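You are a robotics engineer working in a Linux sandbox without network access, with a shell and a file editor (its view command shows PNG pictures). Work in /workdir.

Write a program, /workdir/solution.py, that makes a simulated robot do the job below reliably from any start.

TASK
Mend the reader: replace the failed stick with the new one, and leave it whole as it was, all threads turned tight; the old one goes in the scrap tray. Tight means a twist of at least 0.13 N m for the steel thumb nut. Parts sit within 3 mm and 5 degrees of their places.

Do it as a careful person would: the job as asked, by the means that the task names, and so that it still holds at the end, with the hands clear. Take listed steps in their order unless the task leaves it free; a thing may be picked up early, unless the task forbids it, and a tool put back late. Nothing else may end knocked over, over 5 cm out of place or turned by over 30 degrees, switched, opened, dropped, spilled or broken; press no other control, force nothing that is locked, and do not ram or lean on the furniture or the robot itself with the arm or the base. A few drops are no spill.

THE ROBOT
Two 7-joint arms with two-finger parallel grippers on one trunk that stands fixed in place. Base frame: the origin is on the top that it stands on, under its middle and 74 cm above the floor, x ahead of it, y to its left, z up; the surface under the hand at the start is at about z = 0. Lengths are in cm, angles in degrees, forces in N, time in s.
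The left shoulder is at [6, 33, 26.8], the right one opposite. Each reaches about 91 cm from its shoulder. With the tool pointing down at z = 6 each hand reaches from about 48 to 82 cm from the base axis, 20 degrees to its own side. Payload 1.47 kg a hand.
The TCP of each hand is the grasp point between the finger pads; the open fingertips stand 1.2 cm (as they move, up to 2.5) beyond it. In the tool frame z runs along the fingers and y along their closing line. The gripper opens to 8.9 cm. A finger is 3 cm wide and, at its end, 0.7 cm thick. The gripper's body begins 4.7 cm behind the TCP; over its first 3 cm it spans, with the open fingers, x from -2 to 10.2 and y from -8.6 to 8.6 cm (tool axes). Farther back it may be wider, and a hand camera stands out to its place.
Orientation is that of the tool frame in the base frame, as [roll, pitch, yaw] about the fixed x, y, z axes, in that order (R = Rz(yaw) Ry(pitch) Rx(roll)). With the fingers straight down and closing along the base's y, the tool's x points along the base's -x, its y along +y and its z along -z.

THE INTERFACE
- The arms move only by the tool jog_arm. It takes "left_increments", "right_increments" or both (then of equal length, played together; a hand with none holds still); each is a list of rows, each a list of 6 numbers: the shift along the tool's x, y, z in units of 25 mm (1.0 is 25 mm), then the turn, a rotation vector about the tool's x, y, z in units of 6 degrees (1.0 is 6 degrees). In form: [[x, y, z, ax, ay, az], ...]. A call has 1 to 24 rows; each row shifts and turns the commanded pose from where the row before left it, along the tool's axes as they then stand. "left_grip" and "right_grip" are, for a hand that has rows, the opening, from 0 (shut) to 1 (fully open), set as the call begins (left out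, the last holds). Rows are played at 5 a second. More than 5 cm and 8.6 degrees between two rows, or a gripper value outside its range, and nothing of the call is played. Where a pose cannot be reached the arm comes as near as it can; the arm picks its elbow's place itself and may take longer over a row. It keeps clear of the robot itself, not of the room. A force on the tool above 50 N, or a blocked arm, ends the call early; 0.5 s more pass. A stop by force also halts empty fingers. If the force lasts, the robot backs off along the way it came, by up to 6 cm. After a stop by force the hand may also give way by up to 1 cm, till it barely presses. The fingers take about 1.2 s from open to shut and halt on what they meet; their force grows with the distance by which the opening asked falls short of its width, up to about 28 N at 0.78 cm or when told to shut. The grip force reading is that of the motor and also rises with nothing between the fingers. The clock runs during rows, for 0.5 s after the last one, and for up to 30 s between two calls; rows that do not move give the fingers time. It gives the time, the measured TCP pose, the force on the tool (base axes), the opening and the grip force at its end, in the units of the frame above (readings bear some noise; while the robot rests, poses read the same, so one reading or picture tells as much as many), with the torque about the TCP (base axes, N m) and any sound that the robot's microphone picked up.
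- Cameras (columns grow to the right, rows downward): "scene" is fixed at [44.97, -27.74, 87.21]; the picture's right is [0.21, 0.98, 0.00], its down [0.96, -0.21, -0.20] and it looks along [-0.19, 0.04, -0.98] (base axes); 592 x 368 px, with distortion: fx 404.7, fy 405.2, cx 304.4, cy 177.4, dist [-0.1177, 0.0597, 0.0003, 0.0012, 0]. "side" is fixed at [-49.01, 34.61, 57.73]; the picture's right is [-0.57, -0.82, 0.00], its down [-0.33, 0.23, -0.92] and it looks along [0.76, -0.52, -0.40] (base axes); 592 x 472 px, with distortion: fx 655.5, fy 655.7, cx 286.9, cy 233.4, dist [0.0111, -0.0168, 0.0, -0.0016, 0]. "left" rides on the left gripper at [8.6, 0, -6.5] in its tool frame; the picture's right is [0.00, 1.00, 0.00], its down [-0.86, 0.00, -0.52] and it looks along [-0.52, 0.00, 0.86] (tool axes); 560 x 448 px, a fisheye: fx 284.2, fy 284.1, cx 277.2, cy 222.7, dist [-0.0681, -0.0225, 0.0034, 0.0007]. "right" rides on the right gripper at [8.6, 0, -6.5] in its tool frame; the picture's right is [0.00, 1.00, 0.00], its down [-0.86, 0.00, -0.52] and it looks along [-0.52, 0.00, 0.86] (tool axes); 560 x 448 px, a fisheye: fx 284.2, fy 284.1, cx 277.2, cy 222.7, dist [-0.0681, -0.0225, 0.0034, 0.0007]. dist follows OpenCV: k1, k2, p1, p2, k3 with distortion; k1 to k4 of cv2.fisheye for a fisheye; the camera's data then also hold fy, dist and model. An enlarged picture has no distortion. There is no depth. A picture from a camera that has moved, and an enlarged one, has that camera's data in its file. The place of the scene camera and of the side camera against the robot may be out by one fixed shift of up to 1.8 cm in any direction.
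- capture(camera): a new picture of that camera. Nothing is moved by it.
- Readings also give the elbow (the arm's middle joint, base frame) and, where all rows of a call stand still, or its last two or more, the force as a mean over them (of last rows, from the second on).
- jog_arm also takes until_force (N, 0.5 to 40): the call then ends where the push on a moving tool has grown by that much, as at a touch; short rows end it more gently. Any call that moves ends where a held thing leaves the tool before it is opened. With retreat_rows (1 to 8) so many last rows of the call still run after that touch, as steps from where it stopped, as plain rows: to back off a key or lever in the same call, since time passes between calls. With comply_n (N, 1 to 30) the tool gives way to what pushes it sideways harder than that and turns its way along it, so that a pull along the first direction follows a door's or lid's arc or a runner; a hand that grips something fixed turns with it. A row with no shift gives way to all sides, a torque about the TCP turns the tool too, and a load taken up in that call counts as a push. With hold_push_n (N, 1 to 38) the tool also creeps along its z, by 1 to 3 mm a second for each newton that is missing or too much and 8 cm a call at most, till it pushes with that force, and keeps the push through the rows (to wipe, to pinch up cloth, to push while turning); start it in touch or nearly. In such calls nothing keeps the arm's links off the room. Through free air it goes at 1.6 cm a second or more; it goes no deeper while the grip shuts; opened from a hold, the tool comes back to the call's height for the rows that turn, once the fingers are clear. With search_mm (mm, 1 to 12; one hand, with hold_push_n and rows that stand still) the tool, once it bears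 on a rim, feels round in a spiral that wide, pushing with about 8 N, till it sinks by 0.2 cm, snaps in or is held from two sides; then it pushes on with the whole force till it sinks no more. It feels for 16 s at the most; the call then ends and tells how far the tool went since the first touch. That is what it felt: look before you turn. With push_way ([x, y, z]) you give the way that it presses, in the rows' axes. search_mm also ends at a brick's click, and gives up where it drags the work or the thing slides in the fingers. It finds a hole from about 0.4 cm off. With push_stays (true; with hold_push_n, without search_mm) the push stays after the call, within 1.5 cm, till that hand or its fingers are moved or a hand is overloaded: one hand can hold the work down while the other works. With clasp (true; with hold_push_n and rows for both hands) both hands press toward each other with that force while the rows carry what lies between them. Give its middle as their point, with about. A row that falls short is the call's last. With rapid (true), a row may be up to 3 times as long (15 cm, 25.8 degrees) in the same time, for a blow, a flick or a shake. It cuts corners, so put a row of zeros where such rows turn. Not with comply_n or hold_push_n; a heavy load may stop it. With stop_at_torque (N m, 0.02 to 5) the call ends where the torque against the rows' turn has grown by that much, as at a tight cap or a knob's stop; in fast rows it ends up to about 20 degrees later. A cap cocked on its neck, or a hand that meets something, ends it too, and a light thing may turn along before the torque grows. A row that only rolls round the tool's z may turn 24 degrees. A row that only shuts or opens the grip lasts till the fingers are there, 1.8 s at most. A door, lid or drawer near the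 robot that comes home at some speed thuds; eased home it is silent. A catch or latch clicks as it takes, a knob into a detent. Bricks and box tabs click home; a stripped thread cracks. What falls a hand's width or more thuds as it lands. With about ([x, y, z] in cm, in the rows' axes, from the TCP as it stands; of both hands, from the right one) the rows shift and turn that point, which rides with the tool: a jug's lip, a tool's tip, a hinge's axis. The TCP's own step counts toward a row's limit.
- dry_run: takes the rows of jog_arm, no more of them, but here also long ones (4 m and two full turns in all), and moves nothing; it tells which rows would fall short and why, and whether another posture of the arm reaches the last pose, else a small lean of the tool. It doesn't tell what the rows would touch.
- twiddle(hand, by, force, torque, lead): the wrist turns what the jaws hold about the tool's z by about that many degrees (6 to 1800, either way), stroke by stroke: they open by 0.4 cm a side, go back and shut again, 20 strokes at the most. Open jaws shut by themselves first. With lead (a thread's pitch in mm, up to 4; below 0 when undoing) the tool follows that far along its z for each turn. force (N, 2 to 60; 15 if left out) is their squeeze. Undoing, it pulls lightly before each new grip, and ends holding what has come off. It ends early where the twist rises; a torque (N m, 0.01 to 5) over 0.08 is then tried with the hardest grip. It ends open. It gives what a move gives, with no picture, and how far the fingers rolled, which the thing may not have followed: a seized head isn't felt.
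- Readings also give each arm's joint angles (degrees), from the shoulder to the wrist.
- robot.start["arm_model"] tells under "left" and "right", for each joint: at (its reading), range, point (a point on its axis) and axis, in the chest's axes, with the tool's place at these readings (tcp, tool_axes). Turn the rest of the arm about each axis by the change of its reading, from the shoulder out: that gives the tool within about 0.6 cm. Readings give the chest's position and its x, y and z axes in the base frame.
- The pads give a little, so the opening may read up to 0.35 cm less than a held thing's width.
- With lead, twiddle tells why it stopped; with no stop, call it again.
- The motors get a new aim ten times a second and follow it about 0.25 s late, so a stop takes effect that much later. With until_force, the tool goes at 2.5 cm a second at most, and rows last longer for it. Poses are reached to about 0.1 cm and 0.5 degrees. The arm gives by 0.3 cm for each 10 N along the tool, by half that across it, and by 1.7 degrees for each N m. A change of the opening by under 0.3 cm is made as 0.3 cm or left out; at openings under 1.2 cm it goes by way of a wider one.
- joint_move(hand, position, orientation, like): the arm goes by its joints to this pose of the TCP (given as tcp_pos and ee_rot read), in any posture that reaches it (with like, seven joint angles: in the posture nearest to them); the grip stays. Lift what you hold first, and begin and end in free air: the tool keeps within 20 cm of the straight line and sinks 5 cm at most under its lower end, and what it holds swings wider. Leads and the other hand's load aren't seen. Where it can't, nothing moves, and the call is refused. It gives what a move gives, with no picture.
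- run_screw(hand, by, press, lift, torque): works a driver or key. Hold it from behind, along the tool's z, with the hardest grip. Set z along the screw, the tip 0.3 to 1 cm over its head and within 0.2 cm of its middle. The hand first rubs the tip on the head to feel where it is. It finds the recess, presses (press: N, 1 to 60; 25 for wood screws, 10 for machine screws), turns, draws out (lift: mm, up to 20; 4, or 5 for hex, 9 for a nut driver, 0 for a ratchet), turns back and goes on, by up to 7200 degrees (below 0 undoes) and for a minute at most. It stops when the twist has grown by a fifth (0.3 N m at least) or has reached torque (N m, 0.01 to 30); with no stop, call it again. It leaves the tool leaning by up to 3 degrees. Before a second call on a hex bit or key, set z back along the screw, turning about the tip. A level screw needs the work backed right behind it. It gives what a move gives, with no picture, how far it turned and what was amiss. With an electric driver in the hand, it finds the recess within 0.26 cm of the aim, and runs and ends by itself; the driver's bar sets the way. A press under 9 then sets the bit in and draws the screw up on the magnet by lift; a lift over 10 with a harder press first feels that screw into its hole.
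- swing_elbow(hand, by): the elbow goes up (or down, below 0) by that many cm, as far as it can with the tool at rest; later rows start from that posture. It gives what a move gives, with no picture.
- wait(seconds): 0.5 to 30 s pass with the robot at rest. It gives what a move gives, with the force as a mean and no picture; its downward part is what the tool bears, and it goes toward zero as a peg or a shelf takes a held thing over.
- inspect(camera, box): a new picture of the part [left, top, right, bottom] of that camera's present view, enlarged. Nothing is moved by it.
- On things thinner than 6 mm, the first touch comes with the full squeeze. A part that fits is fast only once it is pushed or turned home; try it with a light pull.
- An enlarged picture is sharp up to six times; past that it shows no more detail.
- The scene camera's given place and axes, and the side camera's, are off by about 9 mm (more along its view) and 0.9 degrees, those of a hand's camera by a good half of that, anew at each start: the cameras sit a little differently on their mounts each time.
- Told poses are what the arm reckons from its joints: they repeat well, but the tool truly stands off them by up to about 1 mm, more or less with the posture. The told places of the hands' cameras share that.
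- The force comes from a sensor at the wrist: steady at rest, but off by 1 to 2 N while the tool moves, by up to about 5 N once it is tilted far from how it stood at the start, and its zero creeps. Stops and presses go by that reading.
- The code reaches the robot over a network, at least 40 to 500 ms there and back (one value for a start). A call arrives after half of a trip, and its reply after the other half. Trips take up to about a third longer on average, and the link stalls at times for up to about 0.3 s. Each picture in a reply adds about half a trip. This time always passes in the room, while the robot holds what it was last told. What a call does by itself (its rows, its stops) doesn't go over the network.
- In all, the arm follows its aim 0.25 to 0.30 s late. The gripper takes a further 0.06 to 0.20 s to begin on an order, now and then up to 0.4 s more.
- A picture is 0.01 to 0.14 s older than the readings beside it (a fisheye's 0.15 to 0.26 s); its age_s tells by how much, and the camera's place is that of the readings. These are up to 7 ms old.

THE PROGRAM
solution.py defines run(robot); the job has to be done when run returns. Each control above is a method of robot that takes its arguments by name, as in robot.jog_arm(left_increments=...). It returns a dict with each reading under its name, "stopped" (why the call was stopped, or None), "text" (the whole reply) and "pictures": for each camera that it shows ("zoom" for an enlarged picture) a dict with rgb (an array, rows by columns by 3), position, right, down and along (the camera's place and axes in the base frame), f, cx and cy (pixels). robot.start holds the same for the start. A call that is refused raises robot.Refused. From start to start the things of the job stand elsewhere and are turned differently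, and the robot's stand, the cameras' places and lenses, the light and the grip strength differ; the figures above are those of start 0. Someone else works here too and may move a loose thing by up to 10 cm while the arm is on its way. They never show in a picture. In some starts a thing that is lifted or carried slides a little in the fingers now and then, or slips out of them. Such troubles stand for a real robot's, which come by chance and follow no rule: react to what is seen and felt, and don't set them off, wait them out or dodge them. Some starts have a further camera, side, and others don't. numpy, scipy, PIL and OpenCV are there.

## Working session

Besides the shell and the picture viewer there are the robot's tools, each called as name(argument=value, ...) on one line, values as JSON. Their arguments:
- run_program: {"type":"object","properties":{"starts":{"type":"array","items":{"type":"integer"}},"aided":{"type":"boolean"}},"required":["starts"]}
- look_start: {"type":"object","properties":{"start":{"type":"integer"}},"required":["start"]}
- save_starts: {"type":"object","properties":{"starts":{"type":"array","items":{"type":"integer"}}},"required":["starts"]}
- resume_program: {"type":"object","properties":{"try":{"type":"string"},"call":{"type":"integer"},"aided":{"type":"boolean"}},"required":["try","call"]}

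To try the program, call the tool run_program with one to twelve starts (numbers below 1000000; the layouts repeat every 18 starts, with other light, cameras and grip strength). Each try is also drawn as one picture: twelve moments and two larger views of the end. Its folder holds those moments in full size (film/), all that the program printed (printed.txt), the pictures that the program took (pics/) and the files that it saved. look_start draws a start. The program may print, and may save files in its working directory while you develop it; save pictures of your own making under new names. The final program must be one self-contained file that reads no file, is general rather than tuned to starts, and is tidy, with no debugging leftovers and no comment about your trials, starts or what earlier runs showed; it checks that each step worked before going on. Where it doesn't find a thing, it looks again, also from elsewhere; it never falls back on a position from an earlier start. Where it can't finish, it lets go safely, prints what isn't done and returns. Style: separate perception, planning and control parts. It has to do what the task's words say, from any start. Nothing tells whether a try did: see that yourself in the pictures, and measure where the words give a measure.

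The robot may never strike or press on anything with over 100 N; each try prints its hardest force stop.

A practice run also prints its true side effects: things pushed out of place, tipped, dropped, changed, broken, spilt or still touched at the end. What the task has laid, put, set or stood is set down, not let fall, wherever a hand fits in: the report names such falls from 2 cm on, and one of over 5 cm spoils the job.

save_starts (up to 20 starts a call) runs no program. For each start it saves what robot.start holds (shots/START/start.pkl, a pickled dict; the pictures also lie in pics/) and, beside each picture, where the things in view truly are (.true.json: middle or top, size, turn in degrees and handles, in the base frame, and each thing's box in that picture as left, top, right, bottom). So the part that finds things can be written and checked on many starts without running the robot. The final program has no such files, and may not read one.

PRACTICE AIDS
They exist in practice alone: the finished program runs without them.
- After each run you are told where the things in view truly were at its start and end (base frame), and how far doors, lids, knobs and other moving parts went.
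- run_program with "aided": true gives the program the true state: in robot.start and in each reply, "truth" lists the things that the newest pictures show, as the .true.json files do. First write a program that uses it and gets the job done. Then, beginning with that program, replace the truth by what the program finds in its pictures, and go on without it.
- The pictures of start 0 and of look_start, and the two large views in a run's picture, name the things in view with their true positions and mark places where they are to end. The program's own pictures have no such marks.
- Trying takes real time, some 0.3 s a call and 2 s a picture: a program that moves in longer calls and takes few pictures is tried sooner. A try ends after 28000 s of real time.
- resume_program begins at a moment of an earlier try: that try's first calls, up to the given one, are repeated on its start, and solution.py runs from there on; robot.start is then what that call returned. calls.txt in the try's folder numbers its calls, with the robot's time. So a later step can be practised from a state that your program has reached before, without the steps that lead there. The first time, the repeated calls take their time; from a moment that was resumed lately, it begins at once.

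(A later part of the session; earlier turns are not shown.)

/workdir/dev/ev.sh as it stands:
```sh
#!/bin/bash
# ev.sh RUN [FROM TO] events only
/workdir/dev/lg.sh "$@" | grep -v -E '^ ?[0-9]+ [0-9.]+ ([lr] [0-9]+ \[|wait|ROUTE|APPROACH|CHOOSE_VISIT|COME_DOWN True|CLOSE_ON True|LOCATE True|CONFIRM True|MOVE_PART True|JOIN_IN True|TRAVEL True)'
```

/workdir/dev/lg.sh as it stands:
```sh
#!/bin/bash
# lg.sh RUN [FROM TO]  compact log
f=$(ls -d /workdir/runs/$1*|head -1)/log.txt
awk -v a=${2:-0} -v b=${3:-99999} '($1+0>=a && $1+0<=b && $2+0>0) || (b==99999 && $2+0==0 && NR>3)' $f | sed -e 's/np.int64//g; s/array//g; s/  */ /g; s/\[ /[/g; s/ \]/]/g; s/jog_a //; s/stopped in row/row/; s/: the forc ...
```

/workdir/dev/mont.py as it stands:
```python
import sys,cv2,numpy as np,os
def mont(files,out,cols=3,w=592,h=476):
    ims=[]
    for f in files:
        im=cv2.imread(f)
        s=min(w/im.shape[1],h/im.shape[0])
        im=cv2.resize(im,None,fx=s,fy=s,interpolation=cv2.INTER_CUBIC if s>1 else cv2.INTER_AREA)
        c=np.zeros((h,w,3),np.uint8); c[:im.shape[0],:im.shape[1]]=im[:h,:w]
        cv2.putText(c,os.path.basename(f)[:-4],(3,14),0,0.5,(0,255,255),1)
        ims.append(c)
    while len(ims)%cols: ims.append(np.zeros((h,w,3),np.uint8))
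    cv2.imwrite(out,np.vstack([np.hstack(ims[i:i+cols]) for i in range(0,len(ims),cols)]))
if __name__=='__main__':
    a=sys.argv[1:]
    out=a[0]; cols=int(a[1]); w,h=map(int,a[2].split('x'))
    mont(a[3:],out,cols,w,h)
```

```bash
cd /workdir && dev/ev.sh 039_start121 474 545 | cut -c1-190 ; dev/lg.sh 039_start121 676 700 | grep -v -E 'APPROACH|LOCATE True|TRAVEL True|ROUTE' | cut -c1-190; ls runs/039_start121/o_0{362,444,443,5,68}*
```

```text
 484 928.6 THREAD_ON False
 484 928.6 SLIDE_ON False
 485 929.9 MOVE_PART False
 487 932.0 RATE first nut left 0.87 [6.03 -15.47 0] yaw -138.2 moved [-0.49 -0.01 0 0 0 0] ERR [-0.27 -0.27 -0.05] yaw 80.8 tilt 0
 488 932.0 REFIT plug on left True rating 0.67 moved [0.34 -0.01 0.17 0 -6.58 0] ERR [-0.79 -0.66 0.23] yaw -23.1 tilt 41
 527 1003.2 THREAD_ON True
 529 1005.8 SLIDE_ON False
 532 1008.6 RATE first nut left 0.00 [5.79 -15.9 0] yaw -138.2 moved [0.46 0.16 0 0 0 0] ERR [-0.31 0 -0.05] yaw 79.8 tilt 0
 534 1008.6 RATE first nut left 0.48 [9.42 -12.41 0] yaw -138.2 moved [-0.18 -0.05 0 0 0 0] ERR [3.32 3.49 -0.05] yaw 79.8 tilt 0
 535 1008.6 RATE first nut left 0.03 [12.44 -20.38 0] yaw -138.2 moved [0.14 -0.12 0 0 0 0] ERR [6.34 -4.48 -0.05] yaw 79.8 tilt 0
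 536 1008.6 RATE first nut left 0.00 [14.79 -24.81 0] yaw -138.2 moved [0.38 -0.83 0 0 0 0] ERR [-4.41 -9.01 -0.05] yaw -33.2 tilt 0
 539 1011.1 RATE first nut left 0.57 [9.46 -12.37 0] yaw -138.2 moved [-0.09 -0.05 0 0 0 0] ERR [3.36 3.53 -0.05] yaw 79.8 tilt 0
 540 1011.1 RATE first nut left 0.05 [12.74 -20.48 0] yaw -138.2 moved [0 -0.13 0 0 0 0] ERR [-6.46 -4.68 -0.05] yaw -33.2 tilt 0
 541 1011.1 RATE first nut left 0.00 [5.41 -16.41 0] yaw -138.2 moved [0.18 -0.11 0 0 0 0] ERR [-0.69 -0.51 -0.05] yaw 79.8 tilt 0
 541 1011.1 FIND first nut
 541 1011.1 LOCATE MOVED
 542 1011.1 REFIT plug on first nut True rating 0.74 moved [0 0 0 0.01 0 0] ERR [-0.44 -0.37 0.22] yaw 12.8 tilt 180
 542 1011.1 ===== 10 draw the old stick from its socket
 544 1017.8 RATE reader left 0.92 [25.48 -4.86 0.06] yaw -78.0 moved [0.05 -0.07 0.06 0.05 -0.11 -0.07] ERR [-0.03 -0.16 0.01] yaw 0.0 tilt 0
 545 1017.8 RATE reader left 0.63 [25.48 -4.85 0.06] yaw -77.9 moved [-0.01 0 0.06 0.06 -0.08 0.01] ERR [-0.02 -0.15 0.01] yaw 0.1 tilt 0
 676 1277.7 RATE reader left 0.97 [25.51 -4.8 -0.04] yaw -77.8 moved [0 0 -0.04 0.06 -0.04 -0.03] ERR [0.01 -0.1 -0.09] yaw 0.2 tilt 0
 676 1277.7 ===== 14 push the plug in
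 676 1277.7 CHOOSE_VISIT ('left', (36))
 677 1280.9 l 1 [0 0 0 0 0 0] grip=2.6 -> [25.79, -5.42, 12.04] [-179.3, -0.9, 102.2] F [0.1, -0.7, 0.1] T [0.09, 0.0, -0.03] w 2.6 
 678 1284.5 l 14 [-11.14 -14. 3.77 -1.17 -0.53 60.4] -> [9.14, -12.58, 8.33] [179.8, -0.1, 42.0] F [0.1, -0.6, 0.3] T [0.09, -0.01, -0.01] w 2.6 q [92 10 -5 130 1 39 127] 
 679 1284.5 RATE first nut left 0.16 [9.76 -11.51 0] yaw -138.2 moved [-0.79 -0.44 0 0 0 0] ERR [3.66 4.39 -0.05] yaw 79.8 tilt 0
 681 1284.5 RATE first nut left 0.62 [10.27 -11.65 0] yaw -138.2 moved [-0.02 -0.01 0 0 0 0] ERR [4.17 4.25 -0.05] yaw 79.8 tilt 0
 682 1284.5 RATE first nut left 0.00 [14.84 -3.14 0] yaw -138.2 moved [-0.08 0.03 0 0 0 0] ERR [-4.36 12.66 -0.05] yaw -33.2 tilt 0
 683 1284.5 RATE first nut left 0.00 [14.47 -10.54 0] yaw -138.2 moved [0.04 0.06 0 0 0 0] ERR [-4.73 5.26 -0.05] yaw -33.2 tilt 0
 684 1287.5 l 6 [1.09 0.01 2.1 0.06 -0.03 0.06] force=6 -> [9.98, -11.89, 6.21] [179.8, -0.1, 42.0] F [-0.1, -0.7, 0.2] T [0.11, -0.04, -0.02] w 2.6 
 685 1289.6 l 7 [0.01 0 2.4 0.06 -0.03 0.06] force=5 -> [9.93, -11.86, 3.85] [-180.0, 0.0, 41.7] F [0.1, -0.8, 0.2] T [0.12, -0.01, -0.02] w 2.6 
 685 1289.6 COME_DOWN True
 686 1290.8 l 1 [0 0 0 0 0 0] grip=0.47 -> [9.93, -11.86, 3.85] [-180.0, 0.0, 41.7] F [0.0, -0.8, 0.4] T [0.11, -0.02, -0.01] w 0.47 
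 686 1290.8 CLOSE_ON False
 687 1292.3 l 1 [0 0 0 0 0 0] grip=2.6 -> [9.93, -11.86, 3.84] [-180.0, 0.0, 41.7] F [0.1, -0.7, 0.3] T [0.1, 0.0, -0.02] w 2.6 
 688 1293.7 l 4 [0 0 -4.5 0 0 0] -> [9.97, -11.88, 8.36] [-180.0, 0.0, 41.7] F [-0.1, -0.8, 0.2] T [0.11, -0.03, -0.01] w 2.6 
 688 1293.7 CHOOSE_VISIT ('left', (6))
 689 1295.4 l 1 [0 0 0 0 0 0] grip=2.6 -> [9.97, -11.88, 8.36] [-180.0, 0.0, 41.7] F [0.1, -0.8, 0.3] T [0.13, 0.0, -0.02] w 2.6 
 690 1298.3 l 11 [0.03 0.22 0.03 0 0 -30.09] -> [10.22, -12.01, 8.31] [180.0, 0.1, 71.6] F [0.0, -0.6, 0.0] T [0.08, -0.01, -0.02] w 2.6 
 691 1298.3 RATE first nut left 0.61 [10.05 -11.38 0] yaw -138.2 moved [-0.02 -0.35 0 0 0 0] ERR [3.95 4.52 -0.05] yaw 79.8 tilt 0
 692 1300.4 l 6 [0.19 -0.31 2.1 0 0.03 -0.06] force=6 -> [10.01, -11.65, 6.22] [180.0, 0.0, 71.6] F [-0.1, -0.9, 0.3] T [0.14, -0.02, -0.01] w 2.6 
 693 1302.7 l 8 [-0.02 -0.01 2.4 0 0 -0.06] force=5 -> [10.0, -11.65, 3.82] [180.0, -0.1, 72.1] F [0.1, -0.6, 0.3] T [0.1, 0.0, -0.02] w 2.6 
 693 1302.7 COME_DOWN True
 694 1303.9 l 1 [0 0 0 0 0 0] grip=0.47 -> [10.01, -11.65, 3.83] [180.0, 0.0, 72.1] F [0.0, -0.8, 0.2] T [0.13, 0.0, -0.02] w 0.47 
 694 1303.9 CLOSE_ON False
 695 1305.2 l 1 [0 0 0 0 0 0] grip=2.6 -> [10.01, -11.65, 3.83] [180.0, 0.0, 72.1] F [0.1, -0.7, 0.2] T [0.11, -0.01, -0.01] w 2.6 
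 696 1306.6 l 4 [0 0 -4.5 0 0 0] -> [10.02, -11.72, 8.35] [180.0, 0.0, 72.1] F [-0.1, -0.8, 0.1] T [0.11, -0.02, -0.02] w 2.6 
 696 1306.6 CHOOSE_VISIT ('left', (0))
 697 1308.3 l 1 [0 0 0 0 0 0] grip=2.6 -> [10.01, -11.72, 8.33] [180.0, 0.0, 72.1] F [0.1, -0.7, 0.0] T [0.09, 0.01, -0.02] w 2.6 
 698 1308.3 RATE first nut left 0.56 [10.15 -11.44 0] yaw -138.2 moved [-0.03 0.12 0 0 0 0] ERR [4.05 4.46 -0.05] yaw 79.8 tilt 0
 700 1308.3 RATE first nut left 0.63 [10.13 -11.4 0] yaw -138.2 moved [-0.04 0.07 0 0 0 0] ERR [4.03 4.5 -0.05] yaw 79.8 tilt 0
runs/039_start121/o_0362.jpg
runs/039_start121/o_0443.jpg
runs/039_start121/o_0444.jpg
runs/039_start121/o_0532.jpg
runs/039_start121/o_0534.jpg
runs/039_start121/o_0535.jpg
runs/039_start121/o_0536.jpg
runs/039_start121/o_0539.jpg
runs/039_start121/o_0540.jpg
runs/039_start121/o_0541.jpg
runs/039_start121/o_0542.jpg
runs/039_start121/o_0544.jpg
runs/039_start121/o_0545.jpg
runs/039_start121/o_0546.jpg
runs/039_start121/o_0547.jpg
runs/039_start121/o_0555.jpg
runs/039_start121/o_0560.jpg
runs/039_start121/o_0569.jpg
runs/039_start121/o_0585.jpg
runs/039_start121/o_0586.jpg
runs/039_start121/o_0587.jpg
runs/039_start121/o_0590.jpg
runs/039_start121/o_0599.jpg
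runs/039_start121/o_0681.jpg
runs/039_start121/o_0682.jpg
runs/039_start121/o_0683.jpg
```

```bash
cd /workdir/runs/039_start121 && python3 /workdir/dev/mont.py /workdir/dev/m.png 4 400x320 o_0362.jpg o_0393.jpg o_0426.jpg o_0443.jpg o_0444.jpg o_0487.jpg o_0488.jpg o_0532.jpg o_0539.jpg o_0542.jpg o_0681.jpg o_0691.jpg
```

```text
(no output)
```

View /workdir/dev/m.png

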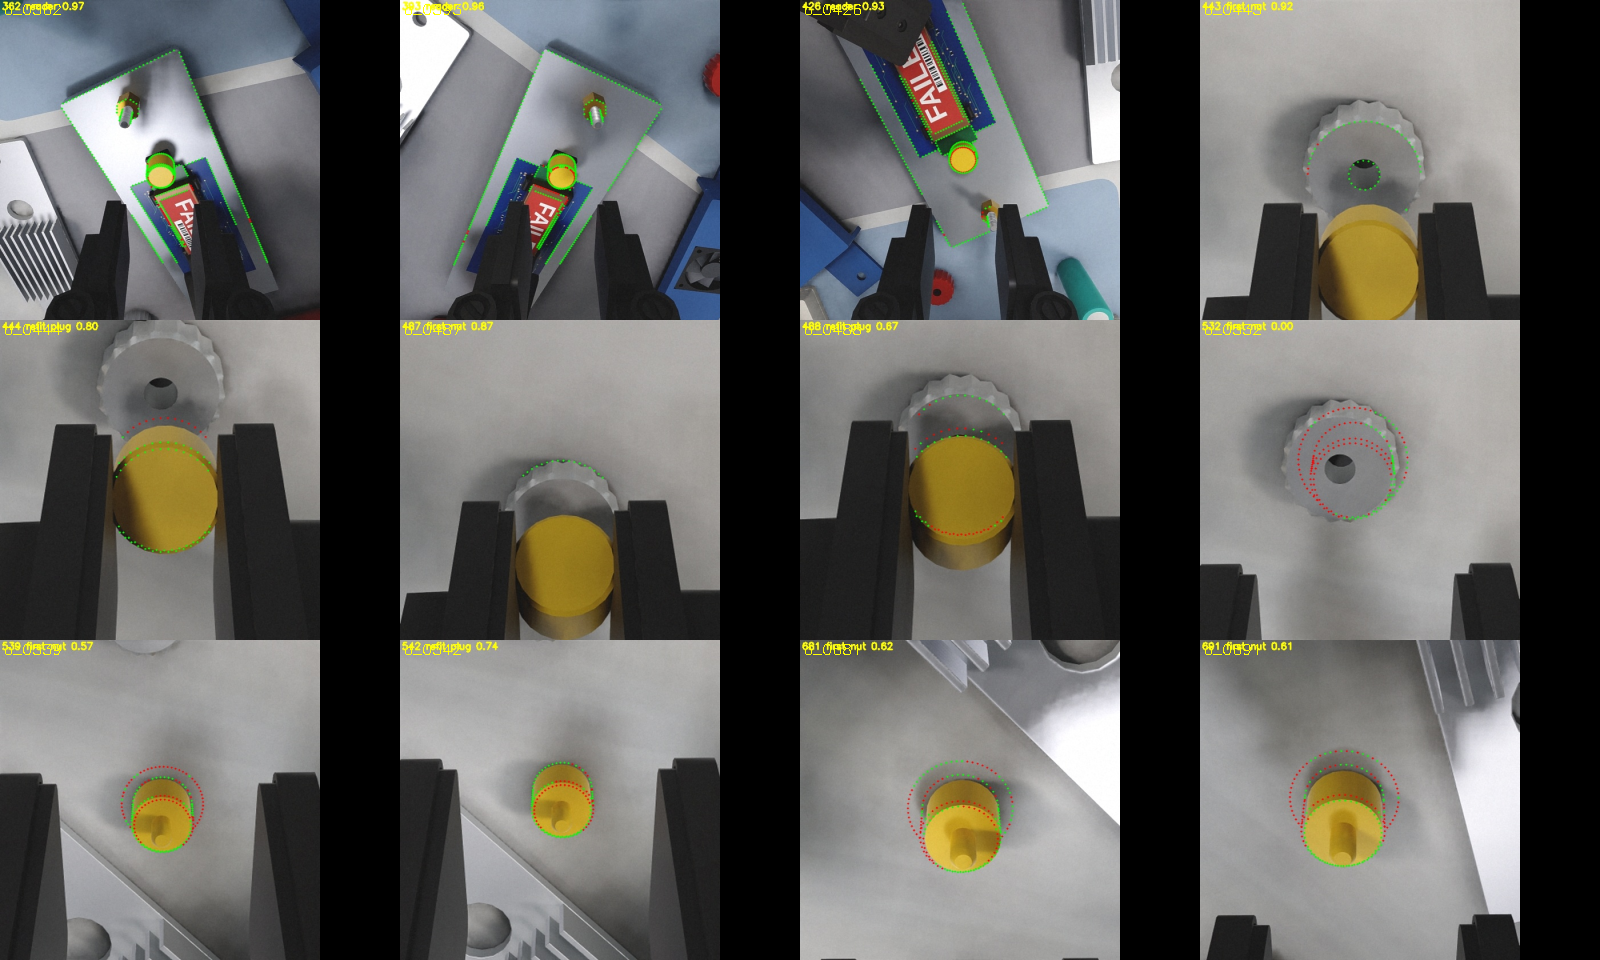

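```bash
cd /workdir && dev/lg.sh 039_start110 188 215 | grep -v -E 'APPROACH|LOCATE True|TRAVEL True|ROUTE' | cut -c1-170; echo ...; dev/lg.sh 039_start110 272 300 | cut -c1-170; echo ...;  dev/lg.sh 039_start110 368 392 | grep -v -E 'APPROACH|LOCATE True|TRAVEL True|ROUTE' | cut -c1-170
```

```text
 188 336.2 REFIT first nut on None True rating 0.98 moved [0.03 -0.01 0 0 0.03 0] ERR [0.13 0.03 -0.05] yaw 85.2 tilt 0
 188 336.2 CONFIRM True
 188 336.2 MOVE_PART True cpu 1.4
 188 336.2 ===== 3 undo the second nut
 188 336.2 CHOOSE_VISIT ('left', (1))
 189 337.2 l 1 [0 0 0 0 0 0] grip=3.2 -> [34.86, -10.88, 7.31] [-180.0, 0.5, -130.7] F [0.0, -0.6, 0.1] T [0.09, 0.0, 0.01] w 3.21 
 190 340.2 l 11 [-11.63 10.34 -2.86 -0.02 0.5 0.37] -> [34.65, 4.61, 10.25] [179.8, -0.1, -130.8] F [0.2, -0.7, 0.1] T [0.1, 0.04, 0.01] w 3.21 q [50 -1 -6 141 0 40 -86] 
 191 340.2 RATE reader left 0.96 [29.4 -1.4 -0.02] yaw 48.9 moved [-0.03 -0.02 -0.02 -0.01 0.01 0.03] ERR [0 0 -0.07] yaw -0.1 tilt 0
 192 342.2 l 6 [0.01 -0.01 2.13 0.06 -0.04 23.55] force=6 -> [34.63, 4.66, 8.04] [-180.0, 0.0, -154.7] F [0.2, -0.4, 0.5] T [0.07, 0.03, 0.01] w 3.21 
 193 344.2 l 7 [0 -0.01 2.38 0 0 -0.04] force=5 -> [34.67, 4.66, 5.7] [-180.0, 0.0, -154.6] F [0.1, -0.3, 0.3] T [0.05, 0.02, 0.02] w 3.21 
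 193 344.2 COME_DOWN True
 194 347.8 l 13 [0 0 0 0 0 -47.] grip=1.1 -> [34.66, 4.68, 5.73] [-180.0, 0.0, -108.0] F [-0.3, -1.2, -0.3] T [0.12, -0.03, -0.19] w 2.16 
 195 349.2 l 3 [0 0 0 0 0 46.86] grip=2.7 -> [34.64, 4.67, 5.71] [-180.0, 0.1, -154.6] F [0.1, -0.2, 0.1] T [0.02, 0.02, 0.0] w 2.64 
 196 352.8 l 13 [0 0 0 0 0 -47.] grip=1.1 -> [34.64, 4.61, 5.7] [180.0, 0.1, -107.8] F [0.5, -0.5, 0.1] T [0.05, 0.02, -0.2] w 2.16 
 197 354.2 l 3 [0 0 0 0 0 46.92] grip=2.7 -> [34.67, 4.67, 5.67] [-180.0, 0.0, -154.5] F [-0.1, -0.6, 0.1] T [0.08, 0.0, 0.02] w 2.64 
 198 355.8 l 3 [0 0 0 0 0 -47.] grip=1.7 -> [34.66, 4.67, 5.68] [179.9, 0.1, -107.6] F [0.0, -0.6, 0.1] T [0.04, 0.04, -0.12] w 2.16 
 199 357.2 l 3 [0 0 0 0 0 47.] grip=2.7 -> [34.65, 4.67, 5.65] [179.9, 0.1, -154.7] F [0.0, -0.4, 0.0] T [0.06, 0.01, 0.01] w 2.67 
 200 359.1 l 3 [0 0 0 0 0 -47.] grip=1.7 -> [34.67, 4.69, 5.65] [179.8, 0.1, -107.2] F [0.6, 0.6, 0.1] T [0.1, 0.0, -0.08] w 2.16 
 201 360.6 l 3 [0 0 0 0 0 47.08] grip=2.7 -> [34.63, 4.62, 5.73] [179.9, 0.2, -154.4] F [0.0, -0.5, 0.3] T [0.06, 0.01, 0.0] w 2.67 
 202 362.7 l 3 [0 0 0 0 0 -47.] grip=1.7 -> [34.65, 4.68, 5.68] [180.0, 0.2, -107.3] F [-0.1, 0.9, 0.3] T [0.09, -0.02, -0.09] w 2.16 
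 203 364.2 l 3 [0 0 0 0 0 47.11] grip=2.7 -> [34.68, 4.66, 5.68] [179.7, 0.1, -154.5] F [0.4, -0.2, -0.2] T [0.03, 0.06, 0.0] w 2.67 
 204 366.0 l 3 [0 0 0 0 0 -47.] grip=1.7 -> [34.64, 4.63, 5.68] [179.9, 0.1, -107.5] F [0.0, -0.6, 0.1] T [0.09, 0.06, -0.12] w 2.16 
 205 368.0 l 3 [0 0 0 0 0 47.03] grip=2.7 -> [34.67, 4.67, 5.66] [-180.0, 0.2, -154.6] F [0.2, -0.5, 0.1] T [0.07, 0.04, 0.01] w 2.67 
 206 370.1 l 3 [0 0 0 0 0 -47.] grip=1.7 -> [34.64, 4.65, 5.66] [-179.9, 0.0, -107.7] F [-0.8, -0.5, 0.3] T [0.04, 0.04, -0.02] w 2.16 
 207 371.5 l 3 [0 0 0 0 0 46.95] grip=2.7 -> [34.65, 4.64, 5.62] [179.8, 0.0, -154.7] F [-0.1, -0.4, -0.1] T [0.07, 0.0, 0.01] w 2.67 
 208 373.1 l 3 [0 0 0 0 0 -47.] grip=1.7 -> [34.64, 4.6, 5.64] [179.8, 0.4, -107.6] F [0.3, -0.3, 0.2] T [0.07, 0.09, -0.1] w 2.16 
 209 374.5 l 3 [0 0 0 0 0 46.96] grip=2.7 -> [34.66, 4.65, 5.7] [179.8, 0.1, -154.7] F [0.2, -0.4, -0.1] T [0.07, 0.04, 0.01] w 2.67 
 210 376.1 l 3 [0 0 0 0 0 -47.] grip=1.7 -> [34.65, 4.63, 5.69] [179.7, 0.1, -107.7] F [-0.1, -0.6, 0.3] T [0.07, -0.01, -0.19] w 2.16 
 211 377.5 l 3 [0 0 0 0 0 46.93] grip=2.7 -> [34.68, 4.67, 5.67] [179.8, 0.1, -154.5] F [0.1, -0.5, 0.0] T [0.06, 0.02, 0.02] w 2.67 
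 212 379.6 l 3 [0 0 0 0 0 -47.] grip=1.7 -> [34.66, 4.65, 5.66] [179.7, 0.1, -107.3] F [0.2, -0.4, 0.1] T [0.06, 0.0, -0.1] w 2.16 
 213 381.2 l 3 [0 0 0 0 0 47.09] grip=2.7 -> [34.69, 4.68, 5.65] [179.7, 0.2, -154.5] F [0.1, -0.6, 0.1] T [0.08, 0.03, 0.01] w 2.67 
 214 384.1 l 3 [0 0 0 0 0 -47.] grip=1.7 -> [34.64, 4.68, 5.63] [179.9, 0.1, -107.5] F [-1.6, 0.6, -0.2] T [0.07, 0.03, -0.07] w 2.16 
 215 386.3 l 3 [0 0 0 0 0 47.03] grip=2.7 -> [34.69, 4.58, 5.73] [179.8, 0.1, -154.3] F [-0.1, -0.6, 0.1] T [0.09, 0.0, 0.01] w 2.67 
...
 272 482.1 l 3 [0 0 0 0 0 -47.] grip=1.7 -> [34.65, 4.69, 5.62] [179.8, 0.2, -107.5] F [-0.9, -0.1, 0.5] T [0.08, 0.05, -0.08] w 2.13 
 273 483.4 l 3 [0 0 0 0 0 47.01] grip=2.7 -> [34.67, 4.67, 5.65] [179.8, 0.3, -154.5] F [0.2, -0.6, -0.3] T [0.09, 0.04, 0.01] w 2.67 
 274 485.6 l 3 [0 0 0 0 0 -47.] grip=1.7 -> [34.62, 4.7, 5.62] [179.9, 0.2, -107.4] F [-1.9, 1.0, -0.5] T [0.1, -0.01, -0.07] w 2.13 
 275 487.0 l 3 [0 0 0 0 0 47.06] grip=2.7 -> [34.7, 4.65, 5.67] [179.8, 0.2, -154.6] F [0.1, -0.5, -0.1] T [0.07, 0.02, 0.01] w 2.67 
 276 489.1 l 3 [0 0 0 0 0 -47.] grip=1.7 -> [34.64, 4.67, 5.64] [179.8, 0.3, -107.6] F [0.0, 0.6, 0.1] T [0.04, -0.02, -0.04] w 2.13 
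 277 490.5 l 4 [0 0 -0.26 0 0 0] -> [34.59, 4.67, 5.79] [179.8, 0.4, -107.6] F [-0.6, -0.6, -5.2] T [0.03, -0.01, -0.04] w 2.13 
 278 491.5 l 2 [0 0 0.26 0 0 0] -> [34.63, 4.67, 5.66] [179.7, 0.3, -107.6] F [-1.0, 0.8, -0.2] T [0.09, 0.04, -0.02] w 2.13 
 279 492.9 l 3 [0 0 0 0 0 46.97] grip=2.7 -> [34.65, 4.65, 5.67] [179.8, 0.3, -154.7] F [0.0, -0.2, 0.2] T [0.03, 0.0, 0.01] w 2.67 
 280 494.5 l 3 [0 0 0 0 0 -47.] grip=1.7 -> [34.61, 4.7, 5.62] [179.9, 0.4, -107.4] F [0.6, 1.4, 0.0] T [0.05, 0.0, -0.12] w 2.13 
 281 495.9 l 3 [0 0 0 0 0 47.02] grip=2.7 -> [34.68, 4.66, 5.72] [179.8, 0.4, -154.7] F [0.2, -0.2, -0.1] T [0.03, 0.03, 0.01] w 2.67 
 282 497.8 l 3 [0 0 0 0 0 -47.] grip=1.7 -> [34.6, 4.62, 5.61] [179.8, 0.2, -107.7] F [-2.0, 1.4, 0.3] T [0.08, 0.01, -0.02] w 2.13 
 283 499.2 l 3 [0 0 0 0 0 46.93] grip=2.7 -> [34.63, 4.63, 5.66] [179.9, 0.2, -154.6] F [0.2, -0.2, -0.1] T [0.03, 0.03, 0.01] w 2.67 
 284 501.0 l 3 [0 0 0 0 0 -47.] grip=1.7 -> [34.61, 4.68, 5.61] [179.6, 0.3, -107.5] F [-1.7, 1.9, -0.1] T [0.04, 0.0, -0.13] w 2.13 
 285 502.4 l 4 [0 0 -0.26 0 0 0] -> [34.65, 4.61, 5.79] [179.8, 0.3, -107.6] F [0.0, -0.8, -3.5] T [0.07, -0.02, -0.02] w 2.13 
 286 503.4 l 2 [0 0 0.26 0 0 0] -> [34.67, 4.66, 5.62] [179.7, 0.3, -107.6] F [-0.3, 0.6, -0.1] T [0.03, 0.11, -0.01] w 2.13 
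 287 504.8 l 3 [0 0 0 0 0 46.98] grip=2.7 -> [34.65, 4.69, 5.72] [179.8, 0.2, -154.7] F [0.2, -0.1, -0.1] T [0.03, 0.04, 0.0] w 2.67 
 288 506.9 l 3 [0 0 0 0 0 -47.] grip=1.7 -> [34.65, 4.66, 5.71] [179.9, 0.2, -107.3] F [0.1, -0.4, -0.3] T [0.04, -0.01, 0.03] w 2.13 
 289 508.3 l 3 [0 0 0 0 0 47.05] grip=2.7 -> [34.66, 4.65, 5.73] [179.9, 0.2, -154.5] F [0.1, -0.3, -0.2] T [0.04, 0.01, 0.01] w 2.67 
 290 510.5 l 3 [0 0 0 0 0 -47.] grip=1.7 -> [34.63, 4.69, 5.68] [180.0, 0.2, -107.4] F [-0.2, 0.3, 0.1] T [0.04, 0.0, -0.05] w 2.13 
 291 511.9 l 3 [0 0 0 0 0 47.06] grip=2.7 -> [34.67, 4.66, 5.71] [179.6, 0.1, -154.8] F [0.2, -0.3, -0.1] T [0.05, 0.03, 0.0] w 2.67 
 292 514.0 l 3 [0 0 0 0 0 -47.] grip=1.7 -> [34.63, 4.7, 5.67] [179.9, 0.2, -107.5] F [-0.5, -0.5, 0.1] T [0.01, 0.01, -0.05] w 2.13 
 293 515.4 l 4 [0 0 -0.26 0 0 0] -> [34.65, 4.66, 5.81] [179.9, 0.3, -107.7] F [-0.9, -0.2, -4.7] T [0.02, -0.03, -0.09] w 2.13 
 294 516.4 l 2 [0 0 0.26 0 0 0] -> [34.68, 4.65, 5.66] [179.8, 0.2, -107.6] F [-0.9, 1.0, 0.0] T [0.0, 0.1, -0.04] w 2.13 
 295 517.8 l 3 [0 0 0 0 0 46.94] grip=2.7 -> [34.7, 4.64, 5.66] [179.9, 0.3, -154.3] F [0.3, -0.4, -0.2] T [0.06, 0.05, 0.0] w 2.67 
 296 520.1 l 3 [0 0 0 0 0 -47.] grip=1.7 -> [34.66, 4.67, 5.63] [179.8, 0.2, -107.3] F [0.4, -1.0, -0.1] T [0.04, 0.09, -0.06] w 2.13 
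 297 522.3 l 3 [0 0 0 0 0 47.13] grip=2.7 -> [34.66, 4.69, 5.7] [180.0, 0.2, -154.4] F [0.1, -0.3, -0.1] T [0.05, 0.01, 0.0] w 2.67 
 298 523.9 l 3 [0 0 0 0 0 -47.] grip=1.7 -> [34.65, 4.67, 5.67] [179.8, 0.3, -107.7] F [-0.1, 0.5, -0.1] T [0.11, -0.09, -0.09] w 2.13 
 299 525.3 l 3 [0 0 0 0 0 46.99] grip=2.7 -> [34.69, 4.61, 5.72] [179.9, 0.3, -154.9] F [0.1, -0.3, -0.3] T [0.04, 0.02, 0.0] w 2.67 
 300 527.4 l 3 [0 0 0 0 0 -47.] grip=1.7 -> [34.63, 4.69, 5.63] [179.8, 0.6, -107.4] F [-1.3, 2.9, 0.8] T [0.12, 0.05, -0.05] w 2.13 
...
 368 636.2 l 3 [0 0 0 0 0 -47.] grip=1.7 -> [34.64, 4.62, 5.64] [-180.0, 0.1, -107.5] F [-0.1, 0.6, -0.1] T [-0.05, 0.0, -0.05] w 2.13 
 369 638.2 l 3 [0 0 0 0 0 47.01] grip=2.7 -> [34.64, 4.61, 5.67] [180.0, 0.2, -154.6] F [0.5, -0.1, -0.2] T [0.01, 0.08, 0.0] w 2.67 
 370 640.3 l 3 [0 0 0 0 0 -47.] grip=1.7 -> [34.61, 4.66, 5.64] [179.9, 0.2, -107.3] F [0.6, -0.1, 0.0] T [0.05, 0.1, 0.07] w 2.13 
 371 642.1 l 3 [0 0 0 0 0 47.07] grip=2.7 -> [34.63, 4.64, 5.66] [179.9, 0.2, -154.5] F [0.2, -0.3, -0.3] T [0.05, 0.04, 0.01] w 2.67 
 372 643.6 l 3 [0 0 0 0 0 -47.] grip=1.7 -> [34.63, 4.71, 5.65] [-180.0, 0.2, -107.4] F [0.6, 1.1, 0.0] T [0.08, 0.11, -0.09] w 2.13 
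 373 645.0 l 4 [0 0 -0.26 0 0 0] -> [34.65, 4.66, 5.81] [-179.9, 0.2, -107.5] F [0.1, -0.7, -4.5] T [0.05, 0.05, -0.03] w 2.13 
 374 646.0 l 2 [0 0 0.26 0 0 0] -> [34.66, 4.68, 5.65] [-180.0, 0.1, -107.4] F [0.8, 0.4, -0.1] T [0.06, 0.07, 0.0] w 2.13 
 375 647.5 l 3 [0 0 0 0 0 47.09] grip=2.7 -> [34.62, 4.67, 5.73] [179.8, 0.2, -154.7] F [0.1, -0.4, -0.1] T [0.05, 0.02, 0.0] w 2.67 
 376 649.6 l 3 [0 0 0 0 0 -47.] grip=1.7 -> [34.66, 4.66, 5.73] [179.7, 0.2, -107.8] F [0.8, 0.0, 0.1] T [0.01, 0.06, -0.05] w 2.13 
 377 651.0 l 3 [0 0 0 0 0 46.9] grip=2.7 -> [34.67, 4.64, 5.75] [179.7, 0.2, -154.4] F [0.1, -0.2, -0.1] T [0.03, 0.01, 0.01] w 2.67 
 377 651.0 PRINT Trouble: the second nut does not come off its thread; beginning the step again.
 378 652.0 l 2 [-0.01 -0.02 -0.05 -0.07 -0.08 -0.11] -> [34.66, 4.65, 5.73] [179.8, 0.2, -154.5] F [0.3, -0.2, -0.2] T [0.03, 0.04, 0.01] w 2.67 
 379 656.0 l 17 [0 0.01 -7.99 0.07 0 0.07] force=8 -> [34.64, 4.57, 13.75] [179.8, 0.2, -154.5] F [0.1, -0.2, -0.3] T [0.03, 0.01, 0.0] w 2.67 q [20 -6 25 139 3 47 -112] 
 379 656.0 ===== 3 undo the second nut
 379 656.0 CHOOSE_VISIT ('left', (1))
 380 657.0 l 1 [0 0 0 0 0 0] grip=3.2 -> [34.64, 4.57, 13.73] [179.8, 0.2, -154.5] F [0.3, -0.2, -0.3] T [0.03, 0.05, 0.01] w 3.15 
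 381 659.6 l 9 [-0.03 0.02 3.53 0.17 0.24 -23.44] -> [34.62, 4.62, 10.21] [179.7, -0.1, -131.0] F [0.2, -0.3, 0.1] T [0.04, 0.02, 0.01] w 3.15 
 382 659.6 RATE reader left 0.95 [29.51 -1.46 -0.01] yaw 50.3 moved [0.03 -0.13 -0.01 -0.25 0.09 1.4] ERR [0.01 0.05 -0.06] yaw 0.3 tilt 0
 383 661.7 l 6 [-0.03 0.11 2.1 0.34 -0.01 22.11] force=6 -> [34.62, 4.77, 8.07] [-179.5, 0.1, -152.9] F [0.0, -0.2, 0.0] T [0.04, 0.01, 0.01] w 3.15 
 384 663.7 l 7 [0.01 -0.01 2.39 -0.07 0.03 0.08] force=5 -> [34.64, 4.75, 5.69] [-179.5, 0.1, -152.9] F [0.4, -0.3, 0.1] T [0.05, 0.06, 0.01] w 3.15 
 384 663.7 COME_DOWN True
 385 667.3 l 13 [0 0 0 0 0 -47.] grip=1.1 -> [34.68, 4.74, 5.7] [180.0, -0.1, -106.3] F [0.2, -0.2, 0.1] T [0.02, 0.03, -0.21] w 2.13 
 386 668.7 l 3 [0 0 0 0 0 47.01] grip=2.7 -> [34.71, 4.76, 5.69] [-179.6, 0.2, -153.3] F [0.1, -0.4, 0.1] T [0.05, 0.02, 0.01] w 2.64 
 387 672.3 l 13 [0 0 0 0 0 -47.] grip=1.1 -> [34.63, 4.69, 5.66] [-179.8, -0.2, -106.2] F [0.7, -0.5, 0.2] T [0.07, 0.04, -0.16] w 2.13 
 388 673.7 l 3 [0 0 0 0 0 46.96] grip=2.7 -> [34.65, 4.7, 5.66] [-179.8, -0.1, -153.1] F [0.3, -0.3, 0.2] T [0.05, 0.05, 0.01] w 2.64 
 389 675.3 l 3 [0 0 0 0 0 -47.] grip=1.7 -> [34.65, 4.71, 5.67] [-179.8, -0.2, -106.2] F [-0.1, 0.3, 0.5] T [0.04, 0.02, -0.14] w 2.13 
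 390 676.7 l 3 [0 0 0 0 0 47.] grip=2.7 -> [34.68, 4.73, 5.68] [-179.8, -0.1, -153.0] F [0.3, -0.3, 0.0] T [0.04, 0.04, 0.01] w 2.67 
 391 678.8 l 3 [0 0 0 0 0 -47.] grip=1.7 -> [34.68, 4.77, 5.66] [-179.9, -0.1, -106.0] F [1.2, 1.4, -0.1] T [0.09, -0.07, 0.01] w 2.13 
 392 680.2 l 3 [0 0 0 0 0 47.08] grip=2.7 -> [34.65, 4.7, 5.68] [-179.8, -0.1, -153.1] F [0.1, -0.2, -0.1] T [0.02, 0.01, 0.01] w 2.67 
```

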